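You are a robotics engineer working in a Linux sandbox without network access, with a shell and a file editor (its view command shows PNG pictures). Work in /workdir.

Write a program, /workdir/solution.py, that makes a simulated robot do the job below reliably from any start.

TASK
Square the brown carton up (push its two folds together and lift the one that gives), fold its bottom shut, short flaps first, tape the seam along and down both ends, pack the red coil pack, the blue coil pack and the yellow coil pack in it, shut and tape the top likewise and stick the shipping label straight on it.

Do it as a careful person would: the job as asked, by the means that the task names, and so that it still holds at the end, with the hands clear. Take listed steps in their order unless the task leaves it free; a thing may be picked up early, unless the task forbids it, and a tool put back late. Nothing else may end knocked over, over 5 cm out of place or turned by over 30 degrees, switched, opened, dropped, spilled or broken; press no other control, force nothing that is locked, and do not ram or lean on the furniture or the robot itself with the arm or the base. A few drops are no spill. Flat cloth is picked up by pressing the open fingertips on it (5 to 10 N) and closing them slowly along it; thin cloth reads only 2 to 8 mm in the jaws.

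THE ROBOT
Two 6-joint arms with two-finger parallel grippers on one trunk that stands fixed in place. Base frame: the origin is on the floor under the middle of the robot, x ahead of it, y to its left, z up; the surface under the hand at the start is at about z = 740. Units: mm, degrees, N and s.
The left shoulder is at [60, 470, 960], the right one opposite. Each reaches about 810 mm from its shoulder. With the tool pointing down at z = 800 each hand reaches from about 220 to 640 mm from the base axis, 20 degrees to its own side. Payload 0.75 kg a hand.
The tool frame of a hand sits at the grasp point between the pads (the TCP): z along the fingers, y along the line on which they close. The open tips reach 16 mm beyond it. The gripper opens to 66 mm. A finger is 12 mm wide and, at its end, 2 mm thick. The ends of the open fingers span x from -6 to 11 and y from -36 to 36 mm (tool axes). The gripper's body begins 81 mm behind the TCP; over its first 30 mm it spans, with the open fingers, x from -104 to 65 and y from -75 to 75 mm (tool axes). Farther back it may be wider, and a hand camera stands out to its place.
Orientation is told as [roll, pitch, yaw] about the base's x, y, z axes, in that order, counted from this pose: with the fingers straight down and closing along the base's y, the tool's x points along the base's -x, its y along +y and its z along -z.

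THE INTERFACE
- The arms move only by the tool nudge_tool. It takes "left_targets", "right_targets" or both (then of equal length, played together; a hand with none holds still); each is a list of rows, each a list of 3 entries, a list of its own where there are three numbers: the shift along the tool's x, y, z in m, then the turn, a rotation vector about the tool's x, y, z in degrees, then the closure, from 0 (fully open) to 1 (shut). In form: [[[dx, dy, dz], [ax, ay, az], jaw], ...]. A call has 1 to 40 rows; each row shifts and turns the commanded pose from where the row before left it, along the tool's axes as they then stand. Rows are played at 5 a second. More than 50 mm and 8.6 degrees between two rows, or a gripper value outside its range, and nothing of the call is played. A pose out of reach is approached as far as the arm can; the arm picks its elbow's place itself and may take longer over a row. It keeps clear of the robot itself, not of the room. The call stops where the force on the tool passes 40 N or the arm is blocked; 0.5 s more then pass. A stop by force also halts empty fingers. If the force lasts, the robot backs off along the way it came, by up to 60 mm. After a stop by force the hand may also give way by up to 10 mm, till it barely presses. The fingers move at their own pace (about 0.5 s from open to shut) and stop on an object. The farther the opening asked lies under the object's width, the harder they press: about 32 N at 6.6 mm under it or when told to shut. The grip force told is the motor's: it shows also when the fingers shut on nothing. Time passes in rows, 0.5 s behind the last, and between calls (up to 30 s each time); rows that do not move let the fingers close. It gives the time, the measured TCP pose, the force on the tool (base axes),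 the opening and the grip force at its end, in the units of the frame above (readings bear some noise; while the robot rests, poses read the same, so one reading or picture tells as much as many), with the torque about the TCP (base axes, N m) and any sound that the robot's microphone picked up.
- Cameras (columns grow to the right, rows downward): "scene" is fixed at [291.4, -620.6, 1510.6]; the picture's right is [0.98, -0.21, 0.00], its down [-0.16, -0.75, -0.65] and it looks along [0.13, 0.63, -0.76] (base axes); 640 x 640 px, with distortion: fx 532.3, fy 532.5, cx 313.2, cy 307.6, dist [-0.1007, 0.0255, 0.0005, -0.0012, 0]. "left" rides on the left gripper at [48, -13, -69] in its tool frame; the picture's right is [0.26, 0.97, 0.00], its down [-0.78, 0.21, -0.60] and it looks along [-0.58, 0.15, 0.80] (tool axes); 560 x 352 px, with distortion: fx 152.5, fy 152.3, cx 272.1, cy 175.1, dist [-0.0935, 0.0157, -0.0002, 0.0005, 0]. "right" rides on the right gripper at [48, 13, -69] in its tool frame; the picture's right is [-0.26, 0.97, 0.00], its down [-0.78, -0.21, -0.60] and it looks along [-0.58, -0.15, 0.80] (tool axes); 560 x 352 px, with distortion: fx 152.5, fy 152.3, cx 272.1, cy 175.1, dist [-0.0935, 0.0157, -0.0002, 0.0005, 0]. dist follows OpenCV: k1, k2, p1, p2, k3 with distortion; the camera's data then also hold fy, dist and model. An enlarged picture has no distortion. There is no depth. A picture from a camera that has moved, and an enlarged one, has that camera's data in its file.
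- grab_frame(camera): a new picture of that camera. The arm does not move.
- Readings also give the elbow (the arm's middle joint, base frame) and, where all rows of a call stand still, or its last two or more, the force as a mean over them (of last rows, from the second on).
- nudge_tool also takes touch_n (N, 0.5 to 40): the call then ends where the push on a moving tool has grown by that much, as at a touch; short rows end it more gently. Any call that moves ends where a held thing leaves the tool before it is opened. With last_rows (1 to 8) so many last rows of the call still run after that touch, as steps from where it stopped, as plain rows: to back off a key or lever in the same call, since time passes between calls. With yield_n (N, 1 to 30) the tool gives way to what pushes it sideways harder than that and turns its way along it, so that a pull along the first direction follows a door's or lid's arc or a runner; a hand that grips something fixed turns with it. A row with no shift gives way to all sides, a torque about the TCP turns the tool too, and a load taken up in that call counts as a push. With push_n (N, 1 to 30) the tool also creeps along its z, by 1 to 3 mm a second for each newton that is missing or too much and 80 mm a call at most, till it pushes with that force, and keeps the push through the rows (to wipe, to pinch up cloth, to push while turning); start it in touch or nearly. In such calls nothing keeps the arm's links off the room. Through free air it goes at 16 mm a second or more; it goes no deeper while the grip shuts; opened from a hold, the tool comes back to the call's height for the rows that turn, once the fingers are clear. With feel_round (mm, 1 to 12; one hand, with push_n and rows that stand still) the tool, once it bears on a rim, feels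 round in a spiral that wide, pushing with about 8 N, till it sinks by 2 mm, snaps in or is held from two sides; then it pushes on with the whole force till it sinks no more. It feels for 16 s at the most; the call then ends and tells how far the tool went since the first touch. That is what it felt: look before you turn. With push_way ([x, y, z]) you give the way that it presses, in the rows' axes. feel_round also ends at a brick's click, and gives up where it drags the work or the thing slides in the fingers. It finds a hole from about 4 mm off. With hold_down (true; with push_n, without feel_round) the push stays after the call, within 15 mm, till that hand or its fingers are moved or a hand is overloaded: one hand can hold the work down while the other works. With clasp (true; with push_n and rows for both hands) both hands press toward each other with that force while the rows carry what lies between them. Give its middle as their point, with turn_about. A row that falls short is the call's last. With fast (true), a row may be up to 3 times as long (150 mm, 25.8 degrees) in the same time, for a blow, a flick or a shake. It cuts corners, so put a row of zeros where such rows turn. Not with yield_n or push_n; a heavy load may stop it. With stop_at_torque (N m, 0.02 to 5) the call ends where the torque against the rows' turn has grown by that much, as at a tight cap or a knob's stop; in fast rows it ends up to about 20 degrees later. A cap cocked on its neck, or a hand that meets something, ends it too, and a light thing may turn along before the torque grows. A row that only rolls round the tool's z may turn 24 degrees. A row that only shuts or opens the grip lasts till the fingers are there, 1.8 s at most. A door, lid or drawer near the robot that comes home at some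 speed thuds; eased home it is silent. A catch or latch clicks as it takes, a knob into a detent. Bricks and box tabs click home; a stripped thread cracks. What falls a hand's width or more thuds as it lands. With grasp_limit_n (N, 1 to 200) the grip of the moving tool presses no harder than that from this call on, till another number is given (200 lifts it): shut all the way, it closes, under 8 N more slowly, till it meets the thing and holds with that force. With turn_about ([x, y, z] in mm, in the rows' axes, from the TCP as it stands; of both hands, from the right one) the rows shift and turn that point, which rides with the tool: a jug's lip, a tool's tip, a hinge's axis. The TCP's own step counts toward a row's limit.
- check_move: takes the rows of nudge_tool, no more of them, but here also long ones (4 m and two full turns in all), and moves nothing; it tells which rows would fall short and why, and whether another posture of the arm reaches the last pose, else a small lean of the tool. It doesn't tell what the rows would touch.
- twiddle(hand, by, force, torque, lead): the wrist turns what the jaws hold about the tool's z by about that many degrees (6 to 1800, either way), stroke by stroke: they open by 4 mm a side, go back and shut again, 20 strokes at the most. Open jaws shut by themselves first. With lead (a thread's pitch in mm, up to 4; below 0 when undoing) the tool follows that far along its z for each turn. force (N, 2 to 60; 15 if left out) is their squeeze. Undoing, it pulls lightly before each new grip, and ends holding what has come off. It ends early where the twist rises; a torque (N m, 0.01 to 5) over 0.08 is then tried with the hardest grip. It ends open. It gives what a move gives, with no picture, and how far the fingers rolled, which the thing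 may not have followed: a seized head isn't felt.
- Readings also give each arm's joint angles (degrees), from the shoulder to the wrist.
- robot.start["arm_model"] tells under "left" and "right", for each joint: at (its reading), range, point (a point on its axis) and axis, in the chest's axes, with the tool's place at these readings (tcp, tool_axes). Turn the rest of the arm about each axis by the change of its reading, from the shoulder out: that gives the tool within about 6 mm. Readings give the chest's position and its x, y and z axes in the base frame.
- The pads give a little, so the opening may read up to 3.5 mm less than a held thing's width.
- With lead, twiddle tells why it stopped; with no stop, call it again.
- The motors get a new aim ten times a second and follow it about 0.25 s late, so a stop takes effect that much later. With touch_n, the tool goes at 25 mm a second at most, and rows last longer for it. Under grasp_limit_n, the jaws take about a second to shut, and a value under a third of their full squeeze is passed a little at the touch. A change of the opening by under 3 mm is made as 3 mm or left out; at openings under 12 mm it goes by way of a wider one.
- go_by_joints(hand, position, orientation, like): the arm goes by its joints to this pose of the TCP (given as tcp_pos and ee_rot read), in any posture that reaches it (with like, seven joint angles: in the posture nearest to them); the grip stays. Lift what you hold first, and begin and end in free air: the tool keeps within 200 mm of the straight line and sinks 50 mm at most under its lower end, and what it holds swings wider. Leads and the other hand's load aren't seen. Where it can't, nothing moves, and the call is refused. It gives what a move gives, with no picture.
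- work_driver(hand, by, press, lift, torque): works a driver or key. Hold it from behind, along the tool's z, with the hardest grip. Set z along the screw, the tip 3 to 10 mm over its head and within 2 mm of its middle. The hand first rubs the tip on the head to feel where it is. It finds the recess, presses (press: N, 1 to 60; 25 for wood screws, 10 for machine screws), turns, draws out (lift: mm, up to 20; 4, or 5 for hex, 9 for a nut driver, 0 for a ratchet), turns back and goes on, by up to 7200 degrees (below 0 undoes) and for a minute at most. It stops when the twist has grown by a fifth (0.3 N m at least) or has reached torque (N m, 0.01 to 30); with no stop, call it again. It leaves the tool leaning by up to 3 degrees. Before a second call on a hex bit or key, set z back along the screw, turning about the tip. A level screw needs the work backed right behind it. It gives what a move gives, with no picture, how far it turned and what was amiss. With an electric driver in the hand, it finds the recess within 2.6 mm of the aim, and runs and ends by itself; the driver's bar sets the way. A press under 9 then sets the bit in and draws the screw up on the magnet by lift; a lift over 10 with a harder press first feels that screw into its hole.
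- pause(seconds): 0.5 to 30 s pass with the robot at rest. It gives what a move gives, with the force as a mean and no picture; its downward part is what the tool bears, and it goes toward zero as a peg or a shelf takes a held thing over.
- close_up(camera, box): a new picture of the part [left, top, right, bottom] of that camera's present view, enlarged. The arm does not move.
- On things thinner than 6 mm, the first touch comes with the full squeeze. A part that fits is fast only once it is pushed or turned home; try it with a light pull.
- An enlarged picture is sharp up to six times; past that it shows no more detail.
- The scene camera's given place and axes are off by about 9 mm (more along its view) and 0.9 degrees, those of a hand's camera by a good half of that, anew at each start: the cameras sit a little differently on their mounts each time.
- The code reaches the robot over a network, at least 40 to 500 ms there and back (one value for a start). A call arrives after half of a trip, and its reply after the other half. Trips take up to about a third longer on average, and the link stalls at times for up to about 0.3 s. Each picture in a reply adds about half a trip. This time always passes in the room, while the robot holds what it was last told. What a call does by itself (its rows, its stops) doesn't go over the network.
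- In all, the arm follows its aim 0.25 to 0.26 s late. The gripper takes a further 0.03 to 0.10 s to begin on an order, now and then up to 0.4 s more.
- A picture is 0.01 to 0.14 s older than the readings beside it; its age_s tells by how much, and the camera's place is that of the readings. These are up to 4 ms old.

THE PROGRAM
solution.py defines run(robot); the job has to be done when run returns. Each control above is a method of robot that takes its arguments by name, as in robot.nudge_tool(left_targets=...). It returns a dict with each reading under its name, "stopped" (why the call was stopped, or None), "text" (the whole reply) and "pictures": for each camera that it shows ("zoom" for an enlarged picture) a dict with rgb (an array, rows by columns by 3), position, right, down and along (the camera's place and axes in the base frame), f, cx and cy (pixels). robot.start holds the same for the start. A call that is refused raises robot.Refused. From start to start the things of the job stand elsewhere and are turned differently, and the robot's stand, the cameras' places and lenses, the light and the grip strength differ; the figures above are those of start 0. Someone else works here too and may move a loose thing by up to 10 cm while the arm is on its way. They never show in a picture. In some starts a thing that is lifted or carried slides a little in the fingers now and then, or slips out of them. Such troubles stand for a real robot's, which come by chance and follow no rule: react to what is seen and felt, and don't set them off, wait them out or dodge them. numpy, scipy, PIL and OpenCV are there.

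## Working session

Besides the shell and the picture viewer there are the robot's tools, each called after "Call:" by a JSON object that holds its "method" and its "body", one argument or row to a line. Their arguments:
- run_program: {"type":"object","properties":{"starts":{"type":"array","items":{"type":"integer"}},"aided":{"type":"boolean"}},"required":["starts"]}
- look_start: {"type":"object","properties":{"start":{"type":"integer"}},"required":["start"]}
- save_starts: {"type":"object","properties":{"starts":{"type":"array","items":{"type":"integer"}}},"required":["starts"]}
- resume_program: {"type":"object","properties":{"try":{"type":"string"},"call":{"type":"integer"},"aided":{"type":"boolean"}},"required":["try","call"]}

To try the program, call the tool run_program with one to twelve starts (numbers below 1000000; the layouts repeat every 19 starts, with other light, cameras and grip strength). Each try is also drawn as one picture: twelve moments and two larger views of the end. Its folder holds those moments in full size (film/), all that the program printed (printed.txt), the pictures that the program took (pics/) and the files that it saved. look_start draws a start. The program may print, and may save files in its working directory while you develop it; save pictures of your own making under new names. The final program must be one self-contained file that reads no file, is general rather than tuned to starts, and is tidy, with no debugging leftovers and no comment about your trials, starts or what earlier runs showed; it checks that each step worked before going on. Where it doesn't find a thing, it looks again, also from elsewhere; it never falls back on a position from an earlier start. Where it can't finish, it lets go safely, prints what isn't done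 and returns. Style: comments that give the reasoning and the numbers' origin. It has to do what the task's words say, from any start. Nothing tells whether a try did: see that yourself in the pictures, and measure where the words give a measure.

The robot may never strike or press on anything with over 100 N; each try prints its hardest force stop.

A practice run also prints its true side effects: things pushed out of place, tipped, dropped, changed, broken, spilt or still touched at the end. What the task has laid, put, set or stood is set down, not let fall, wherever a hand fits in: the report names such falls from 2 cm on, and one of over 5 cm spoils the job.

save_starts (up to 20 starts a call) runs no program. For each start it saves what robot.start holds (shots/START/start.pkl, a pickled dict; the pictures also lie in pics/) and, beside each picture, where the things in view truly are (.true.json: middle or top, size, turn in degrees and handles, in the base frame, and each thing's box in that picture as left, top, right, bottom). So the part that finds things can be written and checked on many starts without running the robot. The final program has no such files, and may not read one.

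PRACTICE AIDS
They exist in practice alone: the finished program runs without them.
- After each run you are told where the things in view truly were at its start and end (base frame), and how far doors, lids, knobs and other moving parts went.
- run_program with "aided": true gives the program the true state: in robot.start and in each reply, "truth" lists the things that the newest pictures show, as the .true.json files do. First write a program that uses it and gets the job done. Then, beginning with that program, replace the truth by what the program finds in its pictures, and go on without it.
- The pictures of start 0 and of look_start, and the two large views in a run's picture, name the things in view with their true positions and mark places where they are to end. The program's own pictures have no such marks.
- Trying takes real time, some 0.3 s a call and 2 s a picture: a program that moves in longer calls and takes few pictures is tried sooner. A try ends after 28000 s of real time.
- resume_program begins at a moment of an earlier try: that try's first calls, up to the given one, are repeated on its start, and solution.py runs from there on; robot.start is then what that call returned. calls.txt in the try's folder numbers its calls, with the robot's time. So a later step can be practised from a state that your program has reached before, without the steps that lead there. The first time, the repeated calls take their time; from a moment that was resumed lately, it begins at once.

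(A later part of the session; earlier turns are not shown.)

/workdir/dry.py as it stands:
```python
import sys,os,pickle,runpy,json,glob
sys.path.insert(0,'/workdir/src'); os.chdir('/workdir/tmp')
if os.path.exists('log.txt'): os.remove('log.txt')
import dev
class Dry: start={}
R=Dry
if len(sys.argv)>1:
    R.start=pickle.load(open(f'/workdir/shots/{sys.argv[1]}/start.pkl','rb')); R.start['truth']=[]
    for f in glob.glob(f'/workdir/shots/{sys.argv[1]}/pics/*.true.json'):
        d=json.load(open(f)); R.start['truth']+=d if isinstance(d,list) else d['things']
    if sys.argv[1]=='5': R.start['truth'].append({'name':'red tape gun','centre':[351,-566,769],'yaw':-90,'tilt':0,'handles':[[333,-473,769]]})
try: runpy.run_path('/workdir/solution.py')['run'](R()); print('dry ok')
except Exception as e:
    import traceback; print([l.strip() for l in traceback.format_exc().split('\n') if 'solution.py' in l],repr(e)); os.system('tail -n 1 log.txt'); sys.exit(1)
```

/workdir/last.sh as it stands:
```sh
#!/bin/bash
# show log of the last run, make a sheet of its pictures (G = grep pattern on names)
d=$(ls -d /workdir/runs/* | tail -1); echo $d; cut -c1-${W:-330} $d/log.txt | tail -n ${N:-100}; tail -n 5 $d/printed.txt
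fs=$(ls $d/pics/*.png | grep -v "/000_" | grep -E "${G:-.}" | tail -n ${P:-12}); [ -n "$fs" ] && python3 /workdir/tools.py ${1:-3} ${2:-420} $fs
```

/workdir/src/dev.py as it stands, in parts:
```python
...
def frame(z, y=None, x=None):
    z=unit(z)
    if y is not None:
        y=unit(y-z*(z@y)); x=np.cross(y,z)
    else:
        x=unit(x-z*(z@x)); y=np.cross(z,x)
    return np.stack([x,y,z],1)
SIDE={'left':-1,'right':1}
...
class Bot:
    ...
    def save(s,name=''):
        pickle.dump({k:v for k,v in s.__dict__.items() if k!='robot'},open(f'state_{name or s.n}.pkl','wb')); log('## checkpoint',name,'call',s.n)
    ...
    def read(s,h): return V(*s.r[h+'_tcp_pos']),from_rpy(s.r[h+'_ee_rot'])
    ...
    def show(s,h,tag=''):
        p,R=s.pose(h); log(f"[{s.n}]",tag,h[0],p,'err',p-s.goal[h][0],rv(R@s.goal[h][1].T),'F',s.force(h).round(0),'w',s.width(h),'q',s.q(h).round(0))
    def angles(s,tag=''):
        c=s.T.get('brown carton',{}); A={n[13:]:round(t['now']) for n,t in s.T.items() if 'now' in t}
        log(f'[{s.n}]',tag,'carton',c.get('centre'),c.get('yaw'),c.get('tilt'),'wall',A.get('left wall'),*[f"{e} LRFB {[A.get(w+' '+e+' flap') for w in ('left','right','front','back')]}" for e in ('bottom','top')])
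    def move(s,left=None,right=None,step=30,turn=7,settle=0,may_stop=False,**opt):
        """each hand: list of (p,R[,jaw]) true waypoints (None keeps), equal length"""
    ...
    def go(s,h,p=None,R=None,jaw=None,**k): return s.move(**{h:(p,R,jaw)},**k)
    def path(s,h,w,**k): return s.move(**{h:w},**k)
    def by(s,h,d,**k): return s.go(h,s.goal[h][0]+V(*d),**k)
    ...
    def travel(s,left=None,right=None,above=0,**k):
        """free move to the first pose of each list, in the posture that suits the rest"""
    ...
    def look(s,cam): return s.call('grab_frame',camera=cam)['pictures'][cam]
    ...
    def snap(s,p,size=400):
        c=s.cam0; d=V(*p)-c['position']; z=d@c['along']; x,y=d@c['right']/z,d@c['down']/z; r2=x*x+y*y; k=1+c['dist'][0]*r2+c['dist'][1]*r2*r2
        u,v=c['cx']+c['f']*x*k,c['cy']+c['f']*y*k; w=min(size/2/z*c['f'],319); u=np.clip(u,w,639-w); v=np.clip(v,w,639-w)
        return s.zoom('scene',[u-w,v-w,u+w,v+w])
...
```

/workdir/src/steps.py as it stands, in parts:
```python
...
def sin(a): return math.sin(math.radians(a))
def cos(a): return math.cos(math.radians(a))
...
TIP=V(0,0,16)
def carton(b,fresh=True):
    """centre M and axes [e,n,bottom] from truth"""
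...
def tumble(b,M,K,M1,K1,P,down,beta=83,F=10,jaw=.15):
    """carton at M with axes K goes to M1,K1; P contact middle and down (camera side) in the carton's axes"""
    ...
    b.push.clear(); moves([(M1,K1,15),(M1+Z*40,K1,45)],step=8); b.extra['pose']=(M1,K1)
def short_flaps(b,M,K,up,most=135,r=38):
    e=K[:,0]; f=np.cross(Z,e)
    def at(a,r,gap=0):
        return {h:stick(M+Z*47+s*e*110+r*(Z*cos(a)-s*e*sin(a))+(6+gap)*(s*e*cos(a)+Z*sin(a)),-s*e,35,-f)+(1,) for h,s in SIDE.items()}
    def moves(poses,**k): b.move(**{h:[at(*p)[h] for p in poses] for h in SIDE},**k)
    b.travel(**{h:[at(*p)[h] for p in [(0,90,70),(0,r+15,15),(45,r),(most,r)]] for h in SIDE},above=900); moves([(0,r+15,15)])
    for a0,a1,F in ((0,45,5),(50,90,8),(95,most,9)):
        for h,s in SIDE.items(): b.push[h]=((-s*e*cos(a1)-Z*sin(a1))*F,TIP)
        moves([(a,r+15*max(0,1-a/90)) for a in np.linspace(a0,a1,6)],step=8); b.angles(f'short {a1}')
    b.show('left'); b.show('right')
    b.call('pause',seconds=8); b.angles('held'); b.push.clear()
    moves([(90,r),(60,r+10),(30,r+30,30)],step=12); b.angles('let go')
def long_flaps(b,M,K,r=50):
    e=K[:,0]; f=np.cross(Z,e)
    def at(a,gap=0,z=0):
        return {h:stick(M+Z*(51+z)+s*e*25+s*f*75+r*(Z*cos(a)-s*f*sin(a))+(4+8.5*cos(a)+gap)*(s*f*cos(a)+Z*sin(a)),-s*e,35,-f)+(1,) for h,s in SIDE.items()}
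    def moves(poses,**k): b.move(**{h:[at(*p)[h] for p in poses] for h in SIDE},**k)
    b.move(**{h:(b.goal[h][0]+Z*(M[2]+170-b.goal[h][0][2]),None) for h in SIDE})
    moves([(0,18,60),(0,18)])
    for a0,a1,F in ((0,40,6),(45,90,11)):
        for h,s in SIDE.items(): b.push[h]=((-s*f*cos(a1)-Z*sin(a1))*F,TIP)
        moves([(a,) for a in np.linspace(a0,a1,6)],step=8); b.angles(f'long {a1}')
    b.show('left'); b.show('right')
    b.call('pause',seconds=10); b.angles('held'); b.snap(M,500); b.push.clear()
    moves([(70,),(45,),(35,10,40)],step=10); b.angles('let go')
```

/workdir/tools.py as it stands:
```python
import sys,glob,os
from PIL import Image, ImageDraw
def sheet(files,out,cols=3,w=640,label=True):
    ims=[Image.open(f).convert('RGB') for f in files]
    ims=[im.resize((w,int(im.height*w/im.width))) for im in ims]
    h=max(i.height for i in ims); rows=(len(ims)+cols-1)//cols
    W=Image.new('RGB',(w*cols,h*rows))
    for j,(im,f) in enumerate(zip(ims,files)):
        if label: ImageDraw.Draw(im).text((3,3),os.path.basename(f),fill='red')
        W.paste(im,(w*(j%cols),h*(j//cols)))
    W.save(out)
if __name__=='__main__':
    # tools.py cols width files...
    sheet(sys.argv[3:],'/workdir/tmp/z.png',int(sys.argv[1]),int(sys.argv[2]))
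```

Call:
{"method": "resume_program", "body": {
  "try": "029_start5",
  "call": 16,
  "aided": true
}}

```text
start 5: the program crashed; ended at 86 s after 20 calls; force stops 1, the hardest at 40 N; side effects: order carton left bottom is still touched; order carton right bottom is still touched; picture: runs/034_start5/film.png
truly, at the start (base frame, mm): brown carton middle [412.0, -144.0, 742.0], turned -83.0 degrees; red coil pack middle [423.0, 302.0, 766.0], turned -88.0 degrees; brown carton inside top [368.0, -150.0, 819.0], turned -83.0 degrees; blue coil pack middle [425.0, 214.0, 766.0], turned -90.0 degrees; yellow coil pack middle [426.0, 126.0, 766.0], turned -87.0 degrees; shipping label middle [619.0, -307.0, 815.0], turned -84.0 degrees; grey pack tray middle [425.0, 214.0, 747.0], turned -89.0 degrees; brown carton front bottom flap middle [324.0, -156.0, 742.0], turned to 0.0 degrees (shut 90.0, open 0.0); brown carton left bottom flap middle [324.0, -121.0, 749.0], turned to 0.0 degrees (shut 90.0, open 0.0); brown carton left wall middle [408.0, -110.0, 749.0], turned to 2.0 degrees (shut 90.0, open 0.0); brown carton back bottom flap middle [344.0, -305.0, 751.0], turned to 0.2 degrees (shut 90.0, open 0.0); brown carton back wall middle [432.0, -293.0, 751.0], turned to 178.0 degrees (shut 90.0, open 0.0); blue work shirt middle [625.0, 288.0, 784.0], its own corners (two of the hem, then the upper outer ends) [[533.0, 280.0, 743.0], [636.0, 306.0, 742.0], [545.0, 164.0, 752.0], [558.0, 347.0, 741.0]], the middle of its top edge [734.0, 257.0, 745.0], 12% lying open; brown carton right wall middle [436.0, -328.0, 744.0], turned to 2.0 degrees (shut 90.0, open 0.0); brown carton left top flap middle [492.0, -99.0, 749.0], turned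 to 0.0 degrees (shut 90.0, open 0.0); brown carton front top flap middle [501.0, -133.0, 742.0], turned to 0.0 degrees (shut 90.0, open 0.0)
truly, at the end (base frame, mm): brown carton middle [307.0, -115.0, 866.0], turned -93.0 degrees; red coil pack middle [423.0, 302.0, 766.0], turned -88.0 degrees; brown carton inside top [384.0, -119.0, 911.0], turned -93.0 degrees; blue coil pack middle [425.0, 214.0, 766.0], turned -90.0 degrees; yellow coil pack middle [426.0, 126.0, 766.0], turned -87.0 degrees; shipping label middle [619.0, -307.0, 815.0], turned -84.0 degrees; brown carton right bottom flap middle [379.0, -195.0, 893.0], turned to 121.5 degrees (shut 90.0, open 0.0); brown carton left bottom flap middle [389.0, -37.0, 894.0], turned to 119.9 degrees (shut 90.0, open 0.0); brown carton right wall middle [380.0, -227.0, 866.0], turned to 92.3 degrees (shut 90.0, open 0.0); brown carton left wall middle [389.0, -4.0, 866.0], turned to 92.3 degrees (shut 90.0, open 0.0); brown carton back wall middle [461.0, -116.0, 866.0], turned to 87.7 degrees (shut 90.0, open 0.0); brown carton back bottom flap middle [462.0, -116.0, 955.0], turned to -1.4 degrees (shut 90.0, open 0.0); brown carton front bottom flap middle [307.0, -115.0, 955.0], turned to -1.3 degrees (shut 90.0, open 0.0); brown carton right top flap middle [379.0, -227.0, 782.0], turned to -0.0 degrees (shut 90.0, open 0.0); brown carton left top flap middle [389.0, -4.0, 782.0], turned to -0.0 degrees (shut 90.0, open 0.0); brown carton front top flap middle [309.0, -115.0, 778.0], turned to 2.1 degrees (shut 90.0, open 0.0)
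truly, parts that move: brown carton front bottom flap turns from 90 (shut) to 0 (open) degrees: 0 at the start, -1.3 to 0.1 on the way, -1.3 at the end; brown carton left bottom flap turns from 90 (shut) to 0 (open) degrees: 0 at the start, 0 to 124.2 on the way, 119.9 at the end; brown carton left wall turns from 90 (shut) to 0 (open) degrees: 2 at the start, 2 to 95 on the way, 92.3 at the end; brown carton back bottom flap turns from 90 (shut) to 0 (open) degrees: 0.2 at the start, -2.3 to 0.3 on the way, -1.4 at the end; brown carton back wall turns from 90 (shut) to 0 (open) degrees: 178 at the start, 85 to 178 on the way, 87.7 at the end; brown carton right wall turns from 90 (shut) to 0 (open) degrees: 2 at the start, 2 to 95 on the way, 92.3 at the end; brown carton left top flap turns from 90 (shut) to 0 (open) degrees: 0 at the start, 0 to 0 on the way, -0 at the end; brown carton front top flap turns from 90 (shut) to 0 (open) degrees: 0 at the start, 0 to 2.1 on the way, 2.1 at the end
Traceback (most recent call last):
  File "solution.py", line 8, in run
    short_flaps(b,M,K,1); b.snap(M+Z*50,500); M,K=carton(b); b.save('short')
    ~~~~~~~~~~~^^^^^^^^^
  File "/workdir/src/steps.py", line 63, in short_flaps
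    moves([(a,r+15*max(0,1-a/90)) for a in np.linspace(a0,a1,6)],step=8); b.angles(f'short {a1}')
    ~~~~~^^^^^^^^^^^^^^^^^^^^^^^^^^^^^^^^^^^^^^^^^^^^^^^^^^^^^^^^^^^^^^^
  File "/workdir/src/steps.py", line 59, in moves
    def moves(poses,**k): b.move(**{h:[at(*p)[h] for p in poses] for h in SIDE},**k)
                          ~~~~~~^^^^^^^^^^^^^^^^^^^^^^^^^^^^^^^^^^^^^^^^^^^^^^^^^^^^
  File "/workdir/src/dev.py", line 150, in move
    if not may_stop: raise RuntimeError('stopped')
                     ^^^^^^^^^^^^^^^^^^^^^^^^^^^^^
RuntimeError: stopped
```

```bash
cd /workdir; W=150 G=zoom ./last.sh 2 500
```

```text
/workdir/runs/034_start5
resumed /workdir/runs/029_start5/state_sq.pkl 16
carton [ 420.  -148.5  818.5] e [ 11. -99.  -0.] bottom [-99. -11.   0.] 4 res 5.5
[20]  l [402.2 -19.3 862.6] err [ 1.1 -0.1 -2.4] [0.3 0.3 0.1] F [-10.  22.   1.] w 56.2 q [  42.   45.   98.  128.   57. -152.]
[20]  r [ 429.3 -278.4  863.9] err [ 0.3  0.5 -1.1] [ 0.8  0.7 -0.7] F [ 11. -14.  -6.] w 55.9 q [  -1.   41.  110.   81.   88. -150.]
[27] turned carton [305.0, -118.0, 891.0] -92.0 86 wall 95 bottom LRFB [0, 0, 0, 0] top LRFB [0, 0, 1, 0]
[28]  l [430.7  20.9 872.5] err [4.2 0.3 5.5] [-0.2 -0.2  0.2] F [-12.  17.   8.] w 55.9 q [ 32.  52.  88. 110.  74. -53.]
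[28]  r [ 428.8 -239.   871.6] err [2.3 1.7 4.6] [ 0.8 -0.1 -0.6] F [ -8. -12.   9.] w 55.4 q [  5.  44. 108.  89.  91. -62.]
[29]  carton [307.0, -115.0, 866.0] -92.0 90 wall 95 bottom LRFB [0, 0, 0, 0] top LRFB [0, 0, 1, 0]
carton [ 384.  -113.1  866.1] e [  -1. -100.   -0.] bottom [ -0.   0. 100.] 5 res 5.0
## checkpoint stand call 31
[34] short 45 carton [309.0, -115.0, 866.0] -92.0 90 wall 94 bottom LRFB [55, 44, -1, -2] top LRFB [0, 0, 1, 1]
[35] short 90 carton [305.0, -115.0, 866.0] -93.0 90 wall 92 bottom LRFB [124, 112, -1, -1] top LRFB [0, 0, 1, -2]
[36] note: stopped in row 6 (left hand): the force on the tool passed its limit at 40 N (the readings are from after the stop); the commanded pose is 
                          ~~~~~~^^^^^^^^^^^^^^^^^^^^^^^^^^^^^^^^^^^^^^^^^^^^^^^^^^^^
  File "/workdir/src/dev.py", line 150, in move
    if not may_stop: raise RuntimeError('stopped')
                     ^^^^^^^^^^^^^^^^^^^^^^^^^^^^^
RuntimeError: stopped
```

View /workdir/tmp/z.png

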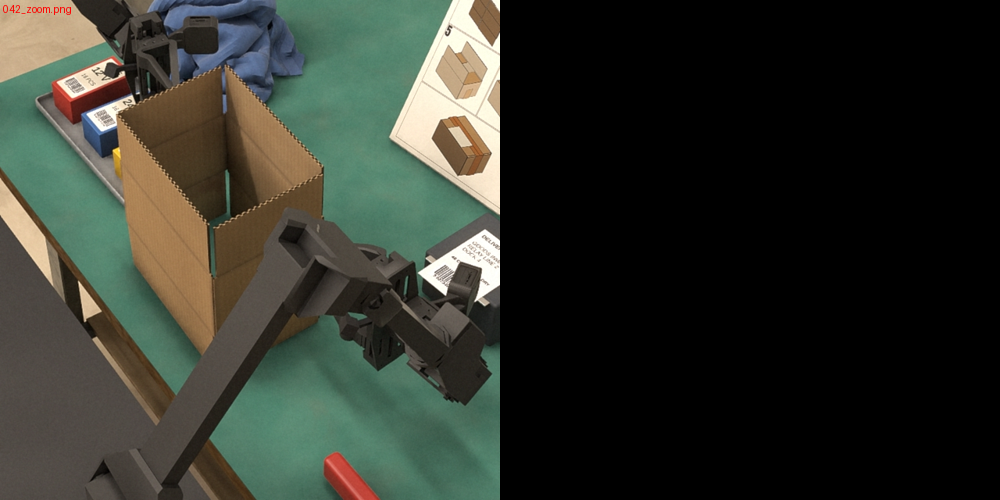

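```bash
cd /workdir; python3 - <<'EOF'
s=open('src/steps.py').read()
s=s.replace("((0,45,5),(50,90,8),(95,most,9))","((0,45,1.5),(50,90,2),(95,115,2),(120,most,2))")
s=s.replace("step=8); b.angles(f'short {a1}')\n    b.show('left'); b.show('right')","step=8); b.angles(f'short {a1}'); b.show('left'); b.show('right')")
s=s.replace("((0,40,6),(45,90,11))","((0,40,2),(45,70,3),(75,90,5))")
s=s.replace("step=8); b.angles(f'long {a1}')\n    b.show('left'); b.show('right')","step=8); b.angles(f'long {a1}'); b.show('left'); b.show('right')")
s=s.replace("most=135,r=38","most=135,r=45")
open('src/steps.py','w').write(s)
EOF
cat > solution.py <<'EOF'
import sys; sys.path.insert(0,'/workdir/src')
from steps import *
def run(robot):
    b=Bot(robot,'/workdir/runs/034_start5/state_stand.pkl'); M,K=b.extra['pose']
    short_flaps(b,M,K,1); b.snap(M+Z*50,500); M,K=carton(b); b.save('short')
    long_flaps(b,M,K); b.snap(M+Z*50,500); M,K=carton(b); b.save('long')
EOF
python3 dry.py
```

```text
dry ok
```

Call:
{"method": "resume_program", "body": {
  "try": "034_start5",
  "call": 31,
  "aided": true
}}

```text
start 5: the program crashed; ended at 107 s after 14 calls; force stops 1, the hardest at 40 N; side effects: order carton back bottom is still touched; order carton front bottom is still touched; picture: runs/035_start5/film.png
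truly, at the start (base frame, mm): brown carton middle [412.0, -144.0, 742.0], turned -83.0 degrees; red coil pack middle [423.0, 302.0, 766.0], turned -88.0 degrees; brown carton inside top [368.0, -150.0, 819.0], turned -83.0 degrees; blue coil pack middle [425.0, 214.0, 766.0], turned -90.0 degrees; yellow coil pack middle [426.0, 126.0, 766.0], turned -87.0 degrees; shipping label middle [619.0, -307.0, 815.0], turned -84.0 degrees; grey pack tray middle [425.0, 214.0, 747.0], turned -89.0 degrees; brown carton front bottom flap middle [324.0, -156.0, 742.0], turned to 0.0 degrees (shut 90.0, open 0.0); brown carton left bottom flap middle [324.0, -121.0, 749.0], turned to 0.0 degrees (shut 90.0, open 0.0); brown carton left wall middle [408.0, -110.0, 749.0], turned to 2.0 degrees (shut 90.0, open 0.0); brown carton back bottom flap middle [344.0, -305.0, 751.0], turned to 0.2 degrees (shut 90.0, open 0.0); brown carton back wall middle [432.0, -293.0, 751.0], turned to 178.0 degrees (shut 90.0, open 0.0); blue work shirt middle [625.0, 288.0, 784.0], its own corners (two of the hem, then the upper outer ends) [[533.0, 280.0, 743.0], [636.0, 306.0, 742.0], [545.0, 164.0, 752.0], [558.0, 347.0, 741.0]], the middle of its top edge [734.0, 257.0, 745.0], 12% lying open; brown carton right wall middle [436.0, -328.0, 744.0], turned to 2.0 degrees (shut 90.0, open 0.0); brown carton left top flap middle [492.0, -99.0, 749.0], turned to 0.0 degrees (shut 90.0, open 0.0); brown carton front top flap middle [501.0, -133.0, 742.0], turned to 0.0 degrees (shut 90.0, open 0.0)
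truly, at the end (base frame, mm): brown carton middle [308.0, -109.0, 868.0], turned -109.0 degrees; red coil pack middle [423.0, 302.0, 766.0], turned -88.0 degrees; brown carton inside top [380.0, -135.0, 913.0], turned -109.0 degrees; blue coil pack middle [425.0, 214.0, 766.0], turned -90.0 degrees; yellow coil pack middle [426.0, 126.0, 766.0], turned -87.0 degrees; shipping label middle [619.0, -307.0, 815.0], turned -84.0 degrees; brown carton back bottom flap middle [448.0, -158.0, 957.0], turned to 8.3 degrees (shut 90.0, open 0.0); brown carton front bottom flap middle [313.0, -112.0, 956.0], turned to 8.8 degrees (shut 90.0, open 0.0); brown carton left bottom flap middle [405.0, -63.0, 928.0], turned to 72.3 degrees (shut 90.0, open 0.0); brown carton back wall middle [454.0, -159.0, 869.0], turned to 90.1 degrees (shut 90.0, open 0.0); brown carton right bottom flap middle [356.0, -206.0, 925.0], turned to 72.5 degrees (shut 90.0, open 0.0); brown carton left wall middle [417.0, -28.0, 870.0], turned to 89.9 degrees (shut 90.0, open 0.0); brown carton right wall middle [345.0, -240.0, 867.0], turned to 89.9 degrees (shut 90.0, open 0.0); brown carton front top flap middle [310.0, -109.0, 779.0], turned to 1.9 degrees (shut 90.0, open 0.0); brown carton back top flap middle [455.0, -158.0, 780.0], turned to -0.5 degrees (shut 90.0, open 0.0); brown carton left top flap middle [418.0, -27.0, 785.0], turned to -0.0 degrees (shut 90.0, open 0.0)
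truly, parts that move: brown carton front bottom flap turns from 90 (shut) to 0 (open) degrees: 0 at the start, -1.4 to 9.3 on the way, 8.8 at the end; brown carton left bottom flap turns from 90 (shut) to 0 (open) degrees: 0 at the start, 0 to 120.7 on the way, 72.3 at the end; brown carton left wall turns from 90 (shut) to 0 (open) degrees: 2 at the start, 2 to 95 on the way, 89.9 at the end; brown carton back bottom flap turns from 90 (shut) to 0 (open) degrees: 0.2 at the start, -1.5 to 9.1 on the way, 8.3 at the end; brown carton back wall turns from 90 (shut) to 0 (open) degrees: 178 at the start, 85 to 178 on the way, 90.1 at the end; brown carton right wall turns from 90 (shut) to 0 (open) degrees: 2 at the start, 2 to 95 on the way, 89.9 at the end; brown carton left top flap turns from 90 (shut) to 0 (open) degrees: 0 at the start, 0 to 0 on the way, -0 at the end; brown carton front top flap turns from 90 (shut) to 0 (open) degrees: 0 at the start, 0 to 2.4 on the way, 1.9 at the end
Traceback (most recent call last):
  File "solution.py", line 6, in run
    long_flaps(b,M,K); b.snap(M+Z*50,500); M,K=carton(b); b.save('long')
    ~~~~~~~~~~^^^^^^^
  File "/workdir/src/steps.py", line 75, in long_flaps
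    moves([(a,) for a in np.linspace(a0,a1,6)],step=8); b.angles(f'long {a1}'); b.show('left'); b.show('right')
    ~~~~~^^^^^^^^^^^^^^^^^^^^^^^^^^^^^^^^^^^^^^^^^^^^^
  File "/workdir/src/steps.py", line 70, in moves
    def moves(poses,**k): b.move(**{h:[at(*p)[h] for p in poses] for h in SIDE},**k)
                          ~~~~~~^^^^^^^^^^^^^^^^^^^^^^^^^^^^^^^^^^^^^^^^^^^^^^^^^^^^
  File "/workdir/src/dev.py", line 150, in move
    if not may_stop: raise RuntimeError('stopped')
                     ^^^^^^^^^^^^^^^^^^^^^^^^^^^^^
RuntimeError: stopped
```

```bash
cd /workdir; W=150 G=zoom ./last.sh 3 500
```

```text
/workdir/runs/035_start5
resumed /workdir/runs/034_start5/state_stand.pkl 31
[34] short 45 carton [308.0, -115.0, 866.0] -92.0 90 wall 94 bottom LRFB [44, 40, 0, -1] top LRFB [0, 0, 1, 1]
[34]  l [392.7 -21.5 960.8] err [ 5.1  5.4 -6.8] [1.1 0.2 0.1] F [-11.  18.   1.] w 0.0 q [49. 32. 68. 27. 56. 38.]
[34]  r [ 386.2 -201.9  964.8] err [ 0.7 -2.4 -2.7] [-0.1  0.5 -0.3] F [-4. -9.  4.] w 0.0 q [ 25.   5. 109.  39.  56.   7.]
[35] short 90 carton [305.0, -115.0, 866.0] -92.0 90 wall 92 bottom LRFB [96, 87, -1, -2] top LRFB [0, 0, 1, -1]
[35]  l [388.8 -38.1 923.8] err [ 1.5  0.9 -8.4] [ 0.4  0.  -0.1] F [ 6. -5.  8.] w 0.0 q [50. 36. 69. 29. 51. 36.]
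[35]  r [ 383.8 -184.8  929.8] err [-1.8  2.5 -2.4] [ 0.2  0.5 -0.2] F [4. 1. 9.] w 0.0 q [ 28.   9. 111.  42.  50.   3.]
[36] short 115 carton [305.0, -115.0, 866.0] -92.0 90 wall 92 bottom LRFB [120, 112, -1, -2] top LRFB [0, 0, 1, -1]
[36]  l [387.  -36.2 904.5] err [-0.4  1.1 -8.1] [ 0.6  0.5 -0.2] F [ 3. -4.  8.] w 0.0 q [50. 37. 71. 30. 49. 34.]
[36]  r [ 383.8 -187.6  908.9] err [-1.8  1.4 -3.7] [0.  0.5 0. ] F [1. 2. 9.] w 0.0 q [ 27.  11. 113.  44.  47.  -0.]
[37] short 135 carton [306.0, -115.0, 866.0] -92.0 90 wall 92 bottom LRFB [121, 121, -1, -2] top LRFB [0, 0, 1, 0]
[37]  l [388.3 -36.1 902.9] err [ 0.8 -6.   4.3] [-0.9 -0.1  0.5] F [ 15. -23.  12.] w 0.0 q [50. 37. 73. 32. 46. 32.]
[37]  r [ 384.7 -190.7  901.6] err [-0.8  5.6  3. ] [ 0.8 -0.1  0.3] F [ 6.  5. 17.] w 0.0 q [ 27.  12. 114.  46.  46.  -4.]
[38] held carton [305.0, -115.0, 866.0] -92.0 90 wall 92 bottom LRFB [121, 121, -1, -2] top LRFB [0, 0, 1, -1]
[39] let go carton [307.0, -114.0, 866.0] -92.0 90 wall 92 bottom LRFB [72, 72, -1, -2] top LRFB [0, 0, 1, 0]
carton [ 383.4 -114.6  866.1] e [  -2. -100.   -0.] bottom [  0.  -0. 100.] 5 res 2.4
## checkpoint short call 41
[44] long 40 carton [307.0, -109.0, 868.0] -107.0 90 wall 90 bottom LRFB [72, 72, 9, 9] top LRFB [0, 0, 2, 0]
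[44]  l [310.4 -86.5 974.5] err [-25.3  -7.1  -0.8] [ 0.5  0.7 -3.1] F [-28.  27.   5.] w 0.0 q [60. 34. 63. 24. 56. 47.]
[44]  r [ 457.2 -165.8  975.3] err [ 21.1 -15.9   0.1] [-0.2 -1.8 -3.2] F [34.  2.  6.] w 0.0 q [26. 17. 91. 35. 57. 15.]
[45] note: stopped in row 3 (left hand): the force on the tool passed its limit at 40 N (the readings are from after the stop); the commanded pose is 
                          ~~~~~~^^^^^^^^^^^^^^^^^^^^^^^^^^^^^^^^^^^^^^^^^^^^^^^^^^^^
  File "/workdir/src/dev.py", line 150, in move
    if not may_stop: raise RuntimeError('stopped')
                     ^^^^^^^^^^^^^^^^^^^^^^^^^^^^^
RuntimeError: stopped
```

View /workdir/tmp/z.png

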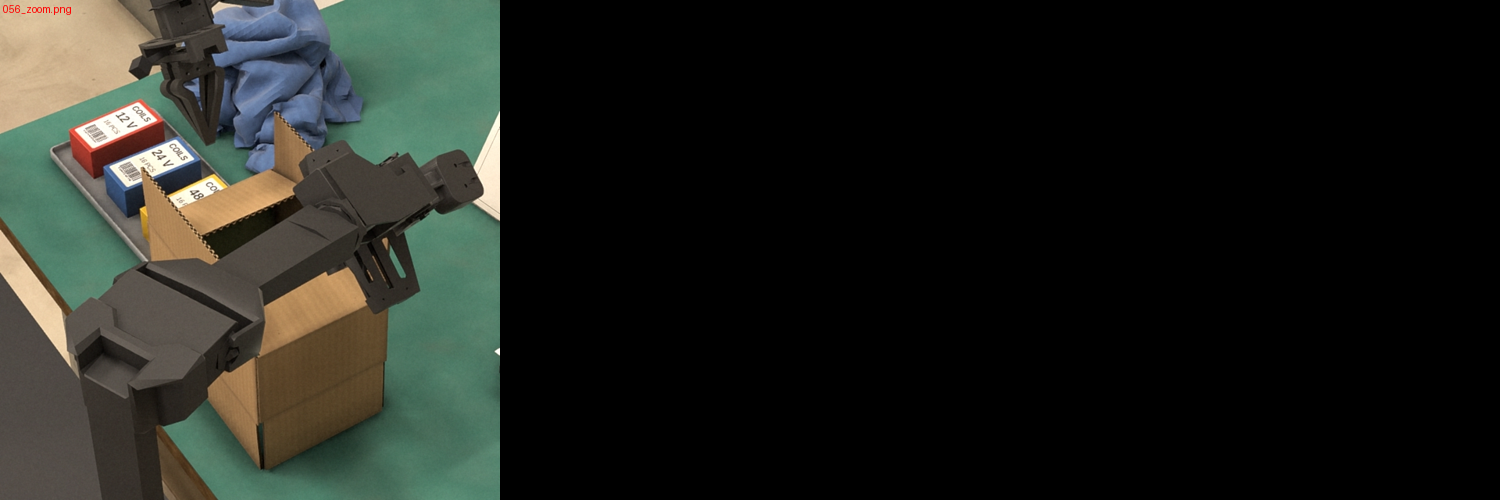

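```bash
cd /workdir
python3 - <<'EOF'
s=open('src/steps.py').read()
i=s.index('def short_flaps')
s=s[:i]+'''def fork(P,d,lean,out,roll,finger,width=66):
    """hand with its jaws along `out`, rolled; P = tip of the outer (+1) or inner (-1) finger"""
    c=out*cos(roll)+Z*sin(roll); down=out*sin(roll)-Z*cos(roll)
    R=frame(down*cos(lean)+d*sin(lean),x=-d*cos(lean)+down*sin(lean))
    return P-finger*c*(width/2+1)-R[:,2]*16-R[:,0]*2.5,R,1-width/66
def fold(b,M,K):
    e=K[:,0]; f=np.cross(Z,e); O=M+Z*51
    def short(s,a,r,gap=0): return O-Z*4+s*e*110+r*(Z*cos(a)-s*e*sin(a))+(10+gap)*(s*e*cos(a)+Z*sin(a))
    def long(s,a,r,along,gap=0): return O+e*along+s*f*75+r*(Z*cos(a)-s*f*sin(a))+(5+4*sin(a)+gap)*(s*f*cos(a)+Z*sin(a))
    L=lambda a,r,n,gap=0: fork(short(-1,a,r,gap)+f*n,e,35,f,0,0,0)
    R=lambda a,r,n,gap=0: fork(short(1,a,r,gap)+f*n,-e,32,f,35,-1)
    b.travel(left=[L(0,80,10,50),L(0,55,10,10),L(120,50,-35)],right=[R(0,65,50,60),R(0,55,50,10),R(100,52,50),R(100,52,0)],above=M[2]+60)
    b.move(left=L(0,55,10,10),right=R(0,55,50,10),step=15)
    for a0,a1 in ((0,50),(55,100)):
        for h,s in SIDE.items(): b.push[h]=((-s*e*cos(a1)-Z*sin(a1))*1,TIP)
        A=np.linspace(a0,a1,6); b.move(left=[L(a,55-a/25,10) for a in A],right=[R(a,55-a/25,50) for a in A],step=8); b.angles(f'short {a1}')
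    b.go('left',*L(105,50,-38),step=10); b.push['left']=((-e*.5-Z*.87)*10,TIP); b.go('left',*L(120,48,-38),step=5,settle=3); b.angles('anchor'); b.show('left'); b.show('right')
    b.snap(O,500); b.look('right')
    I=short(1,100,51); along=(I-O)@e
    b.push['right']=(-Z*2-f*2,TIP)
    for n in (30,10): b.go('right',*fork(I+f*n,-e,32,f,35,-1),step=6); b.angles(f'n {n}')
    b.show('right'); b.snap(O,500)
    b.push['right']=(-Z*4-f*2,TIP)
    b.path('right',[fork(long(1,a,r,along),-e,32,f,ro,1) for a,r,ro in ((45,45,32),(60,47,18),(75,47,8))],step=6); b.angles('75')
    b.push['right']=(-Z*10,TIP); b.go('right',*fork(long(1,90,45,along),-e,32,f,0,1),step=6)
    b.go('right',*fork(long(1,90,45,along),-e,32,f,0,1,0),step=4); b.angles('far shut'); b.show('right'); b.snap(O,500)
    del b.push['left']; b.path('left',[L(100,50,-38),L(70,60,-30),L(20,70,-20,50)],step=12); b.angles('left off')
    H=lambda a,r,along,gap=0: fork(long(-1,a,r,along,gap),e,35,-f,0,1)
    b.path('left',[H(0,58,-160,14),H(0,58,-65,14)],step=15)
    b.push['left']=(f*2-Z,TIP); b.path('left',[H(a,58-a/5,-65) for a in range(0,61,10)],step=8); b.angles('near 60')
    b.push['left']=(-Z*14,TIP); b.path('left',[H(a,58-a/5,-65) for a in range(70,91,10)],step=8,settle=2); b.angles('near shut'); b.show('left')
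    del b.push['right']; b.by('right',Z*40+e*30); b.by('right',Z*60+e*120); b.angles('held'); b.show('left'); b.snap(O,500)
'''
open('src/steps.py','w').write(s)
EOF
cat > solution.py <<'EOF'
import sys; sys.path.insert(0,'/workdir/src')
from steps import *
def run(robot):
    b=Bot(robot,'/workdir/runs/034_start5/state_stand.pkl'); M,K=b.extra['pose']
    fold(b,M,K); M,K=carton(b); b.save('shut')
EOF
python3 dry.py
```

```text
dry ok
```

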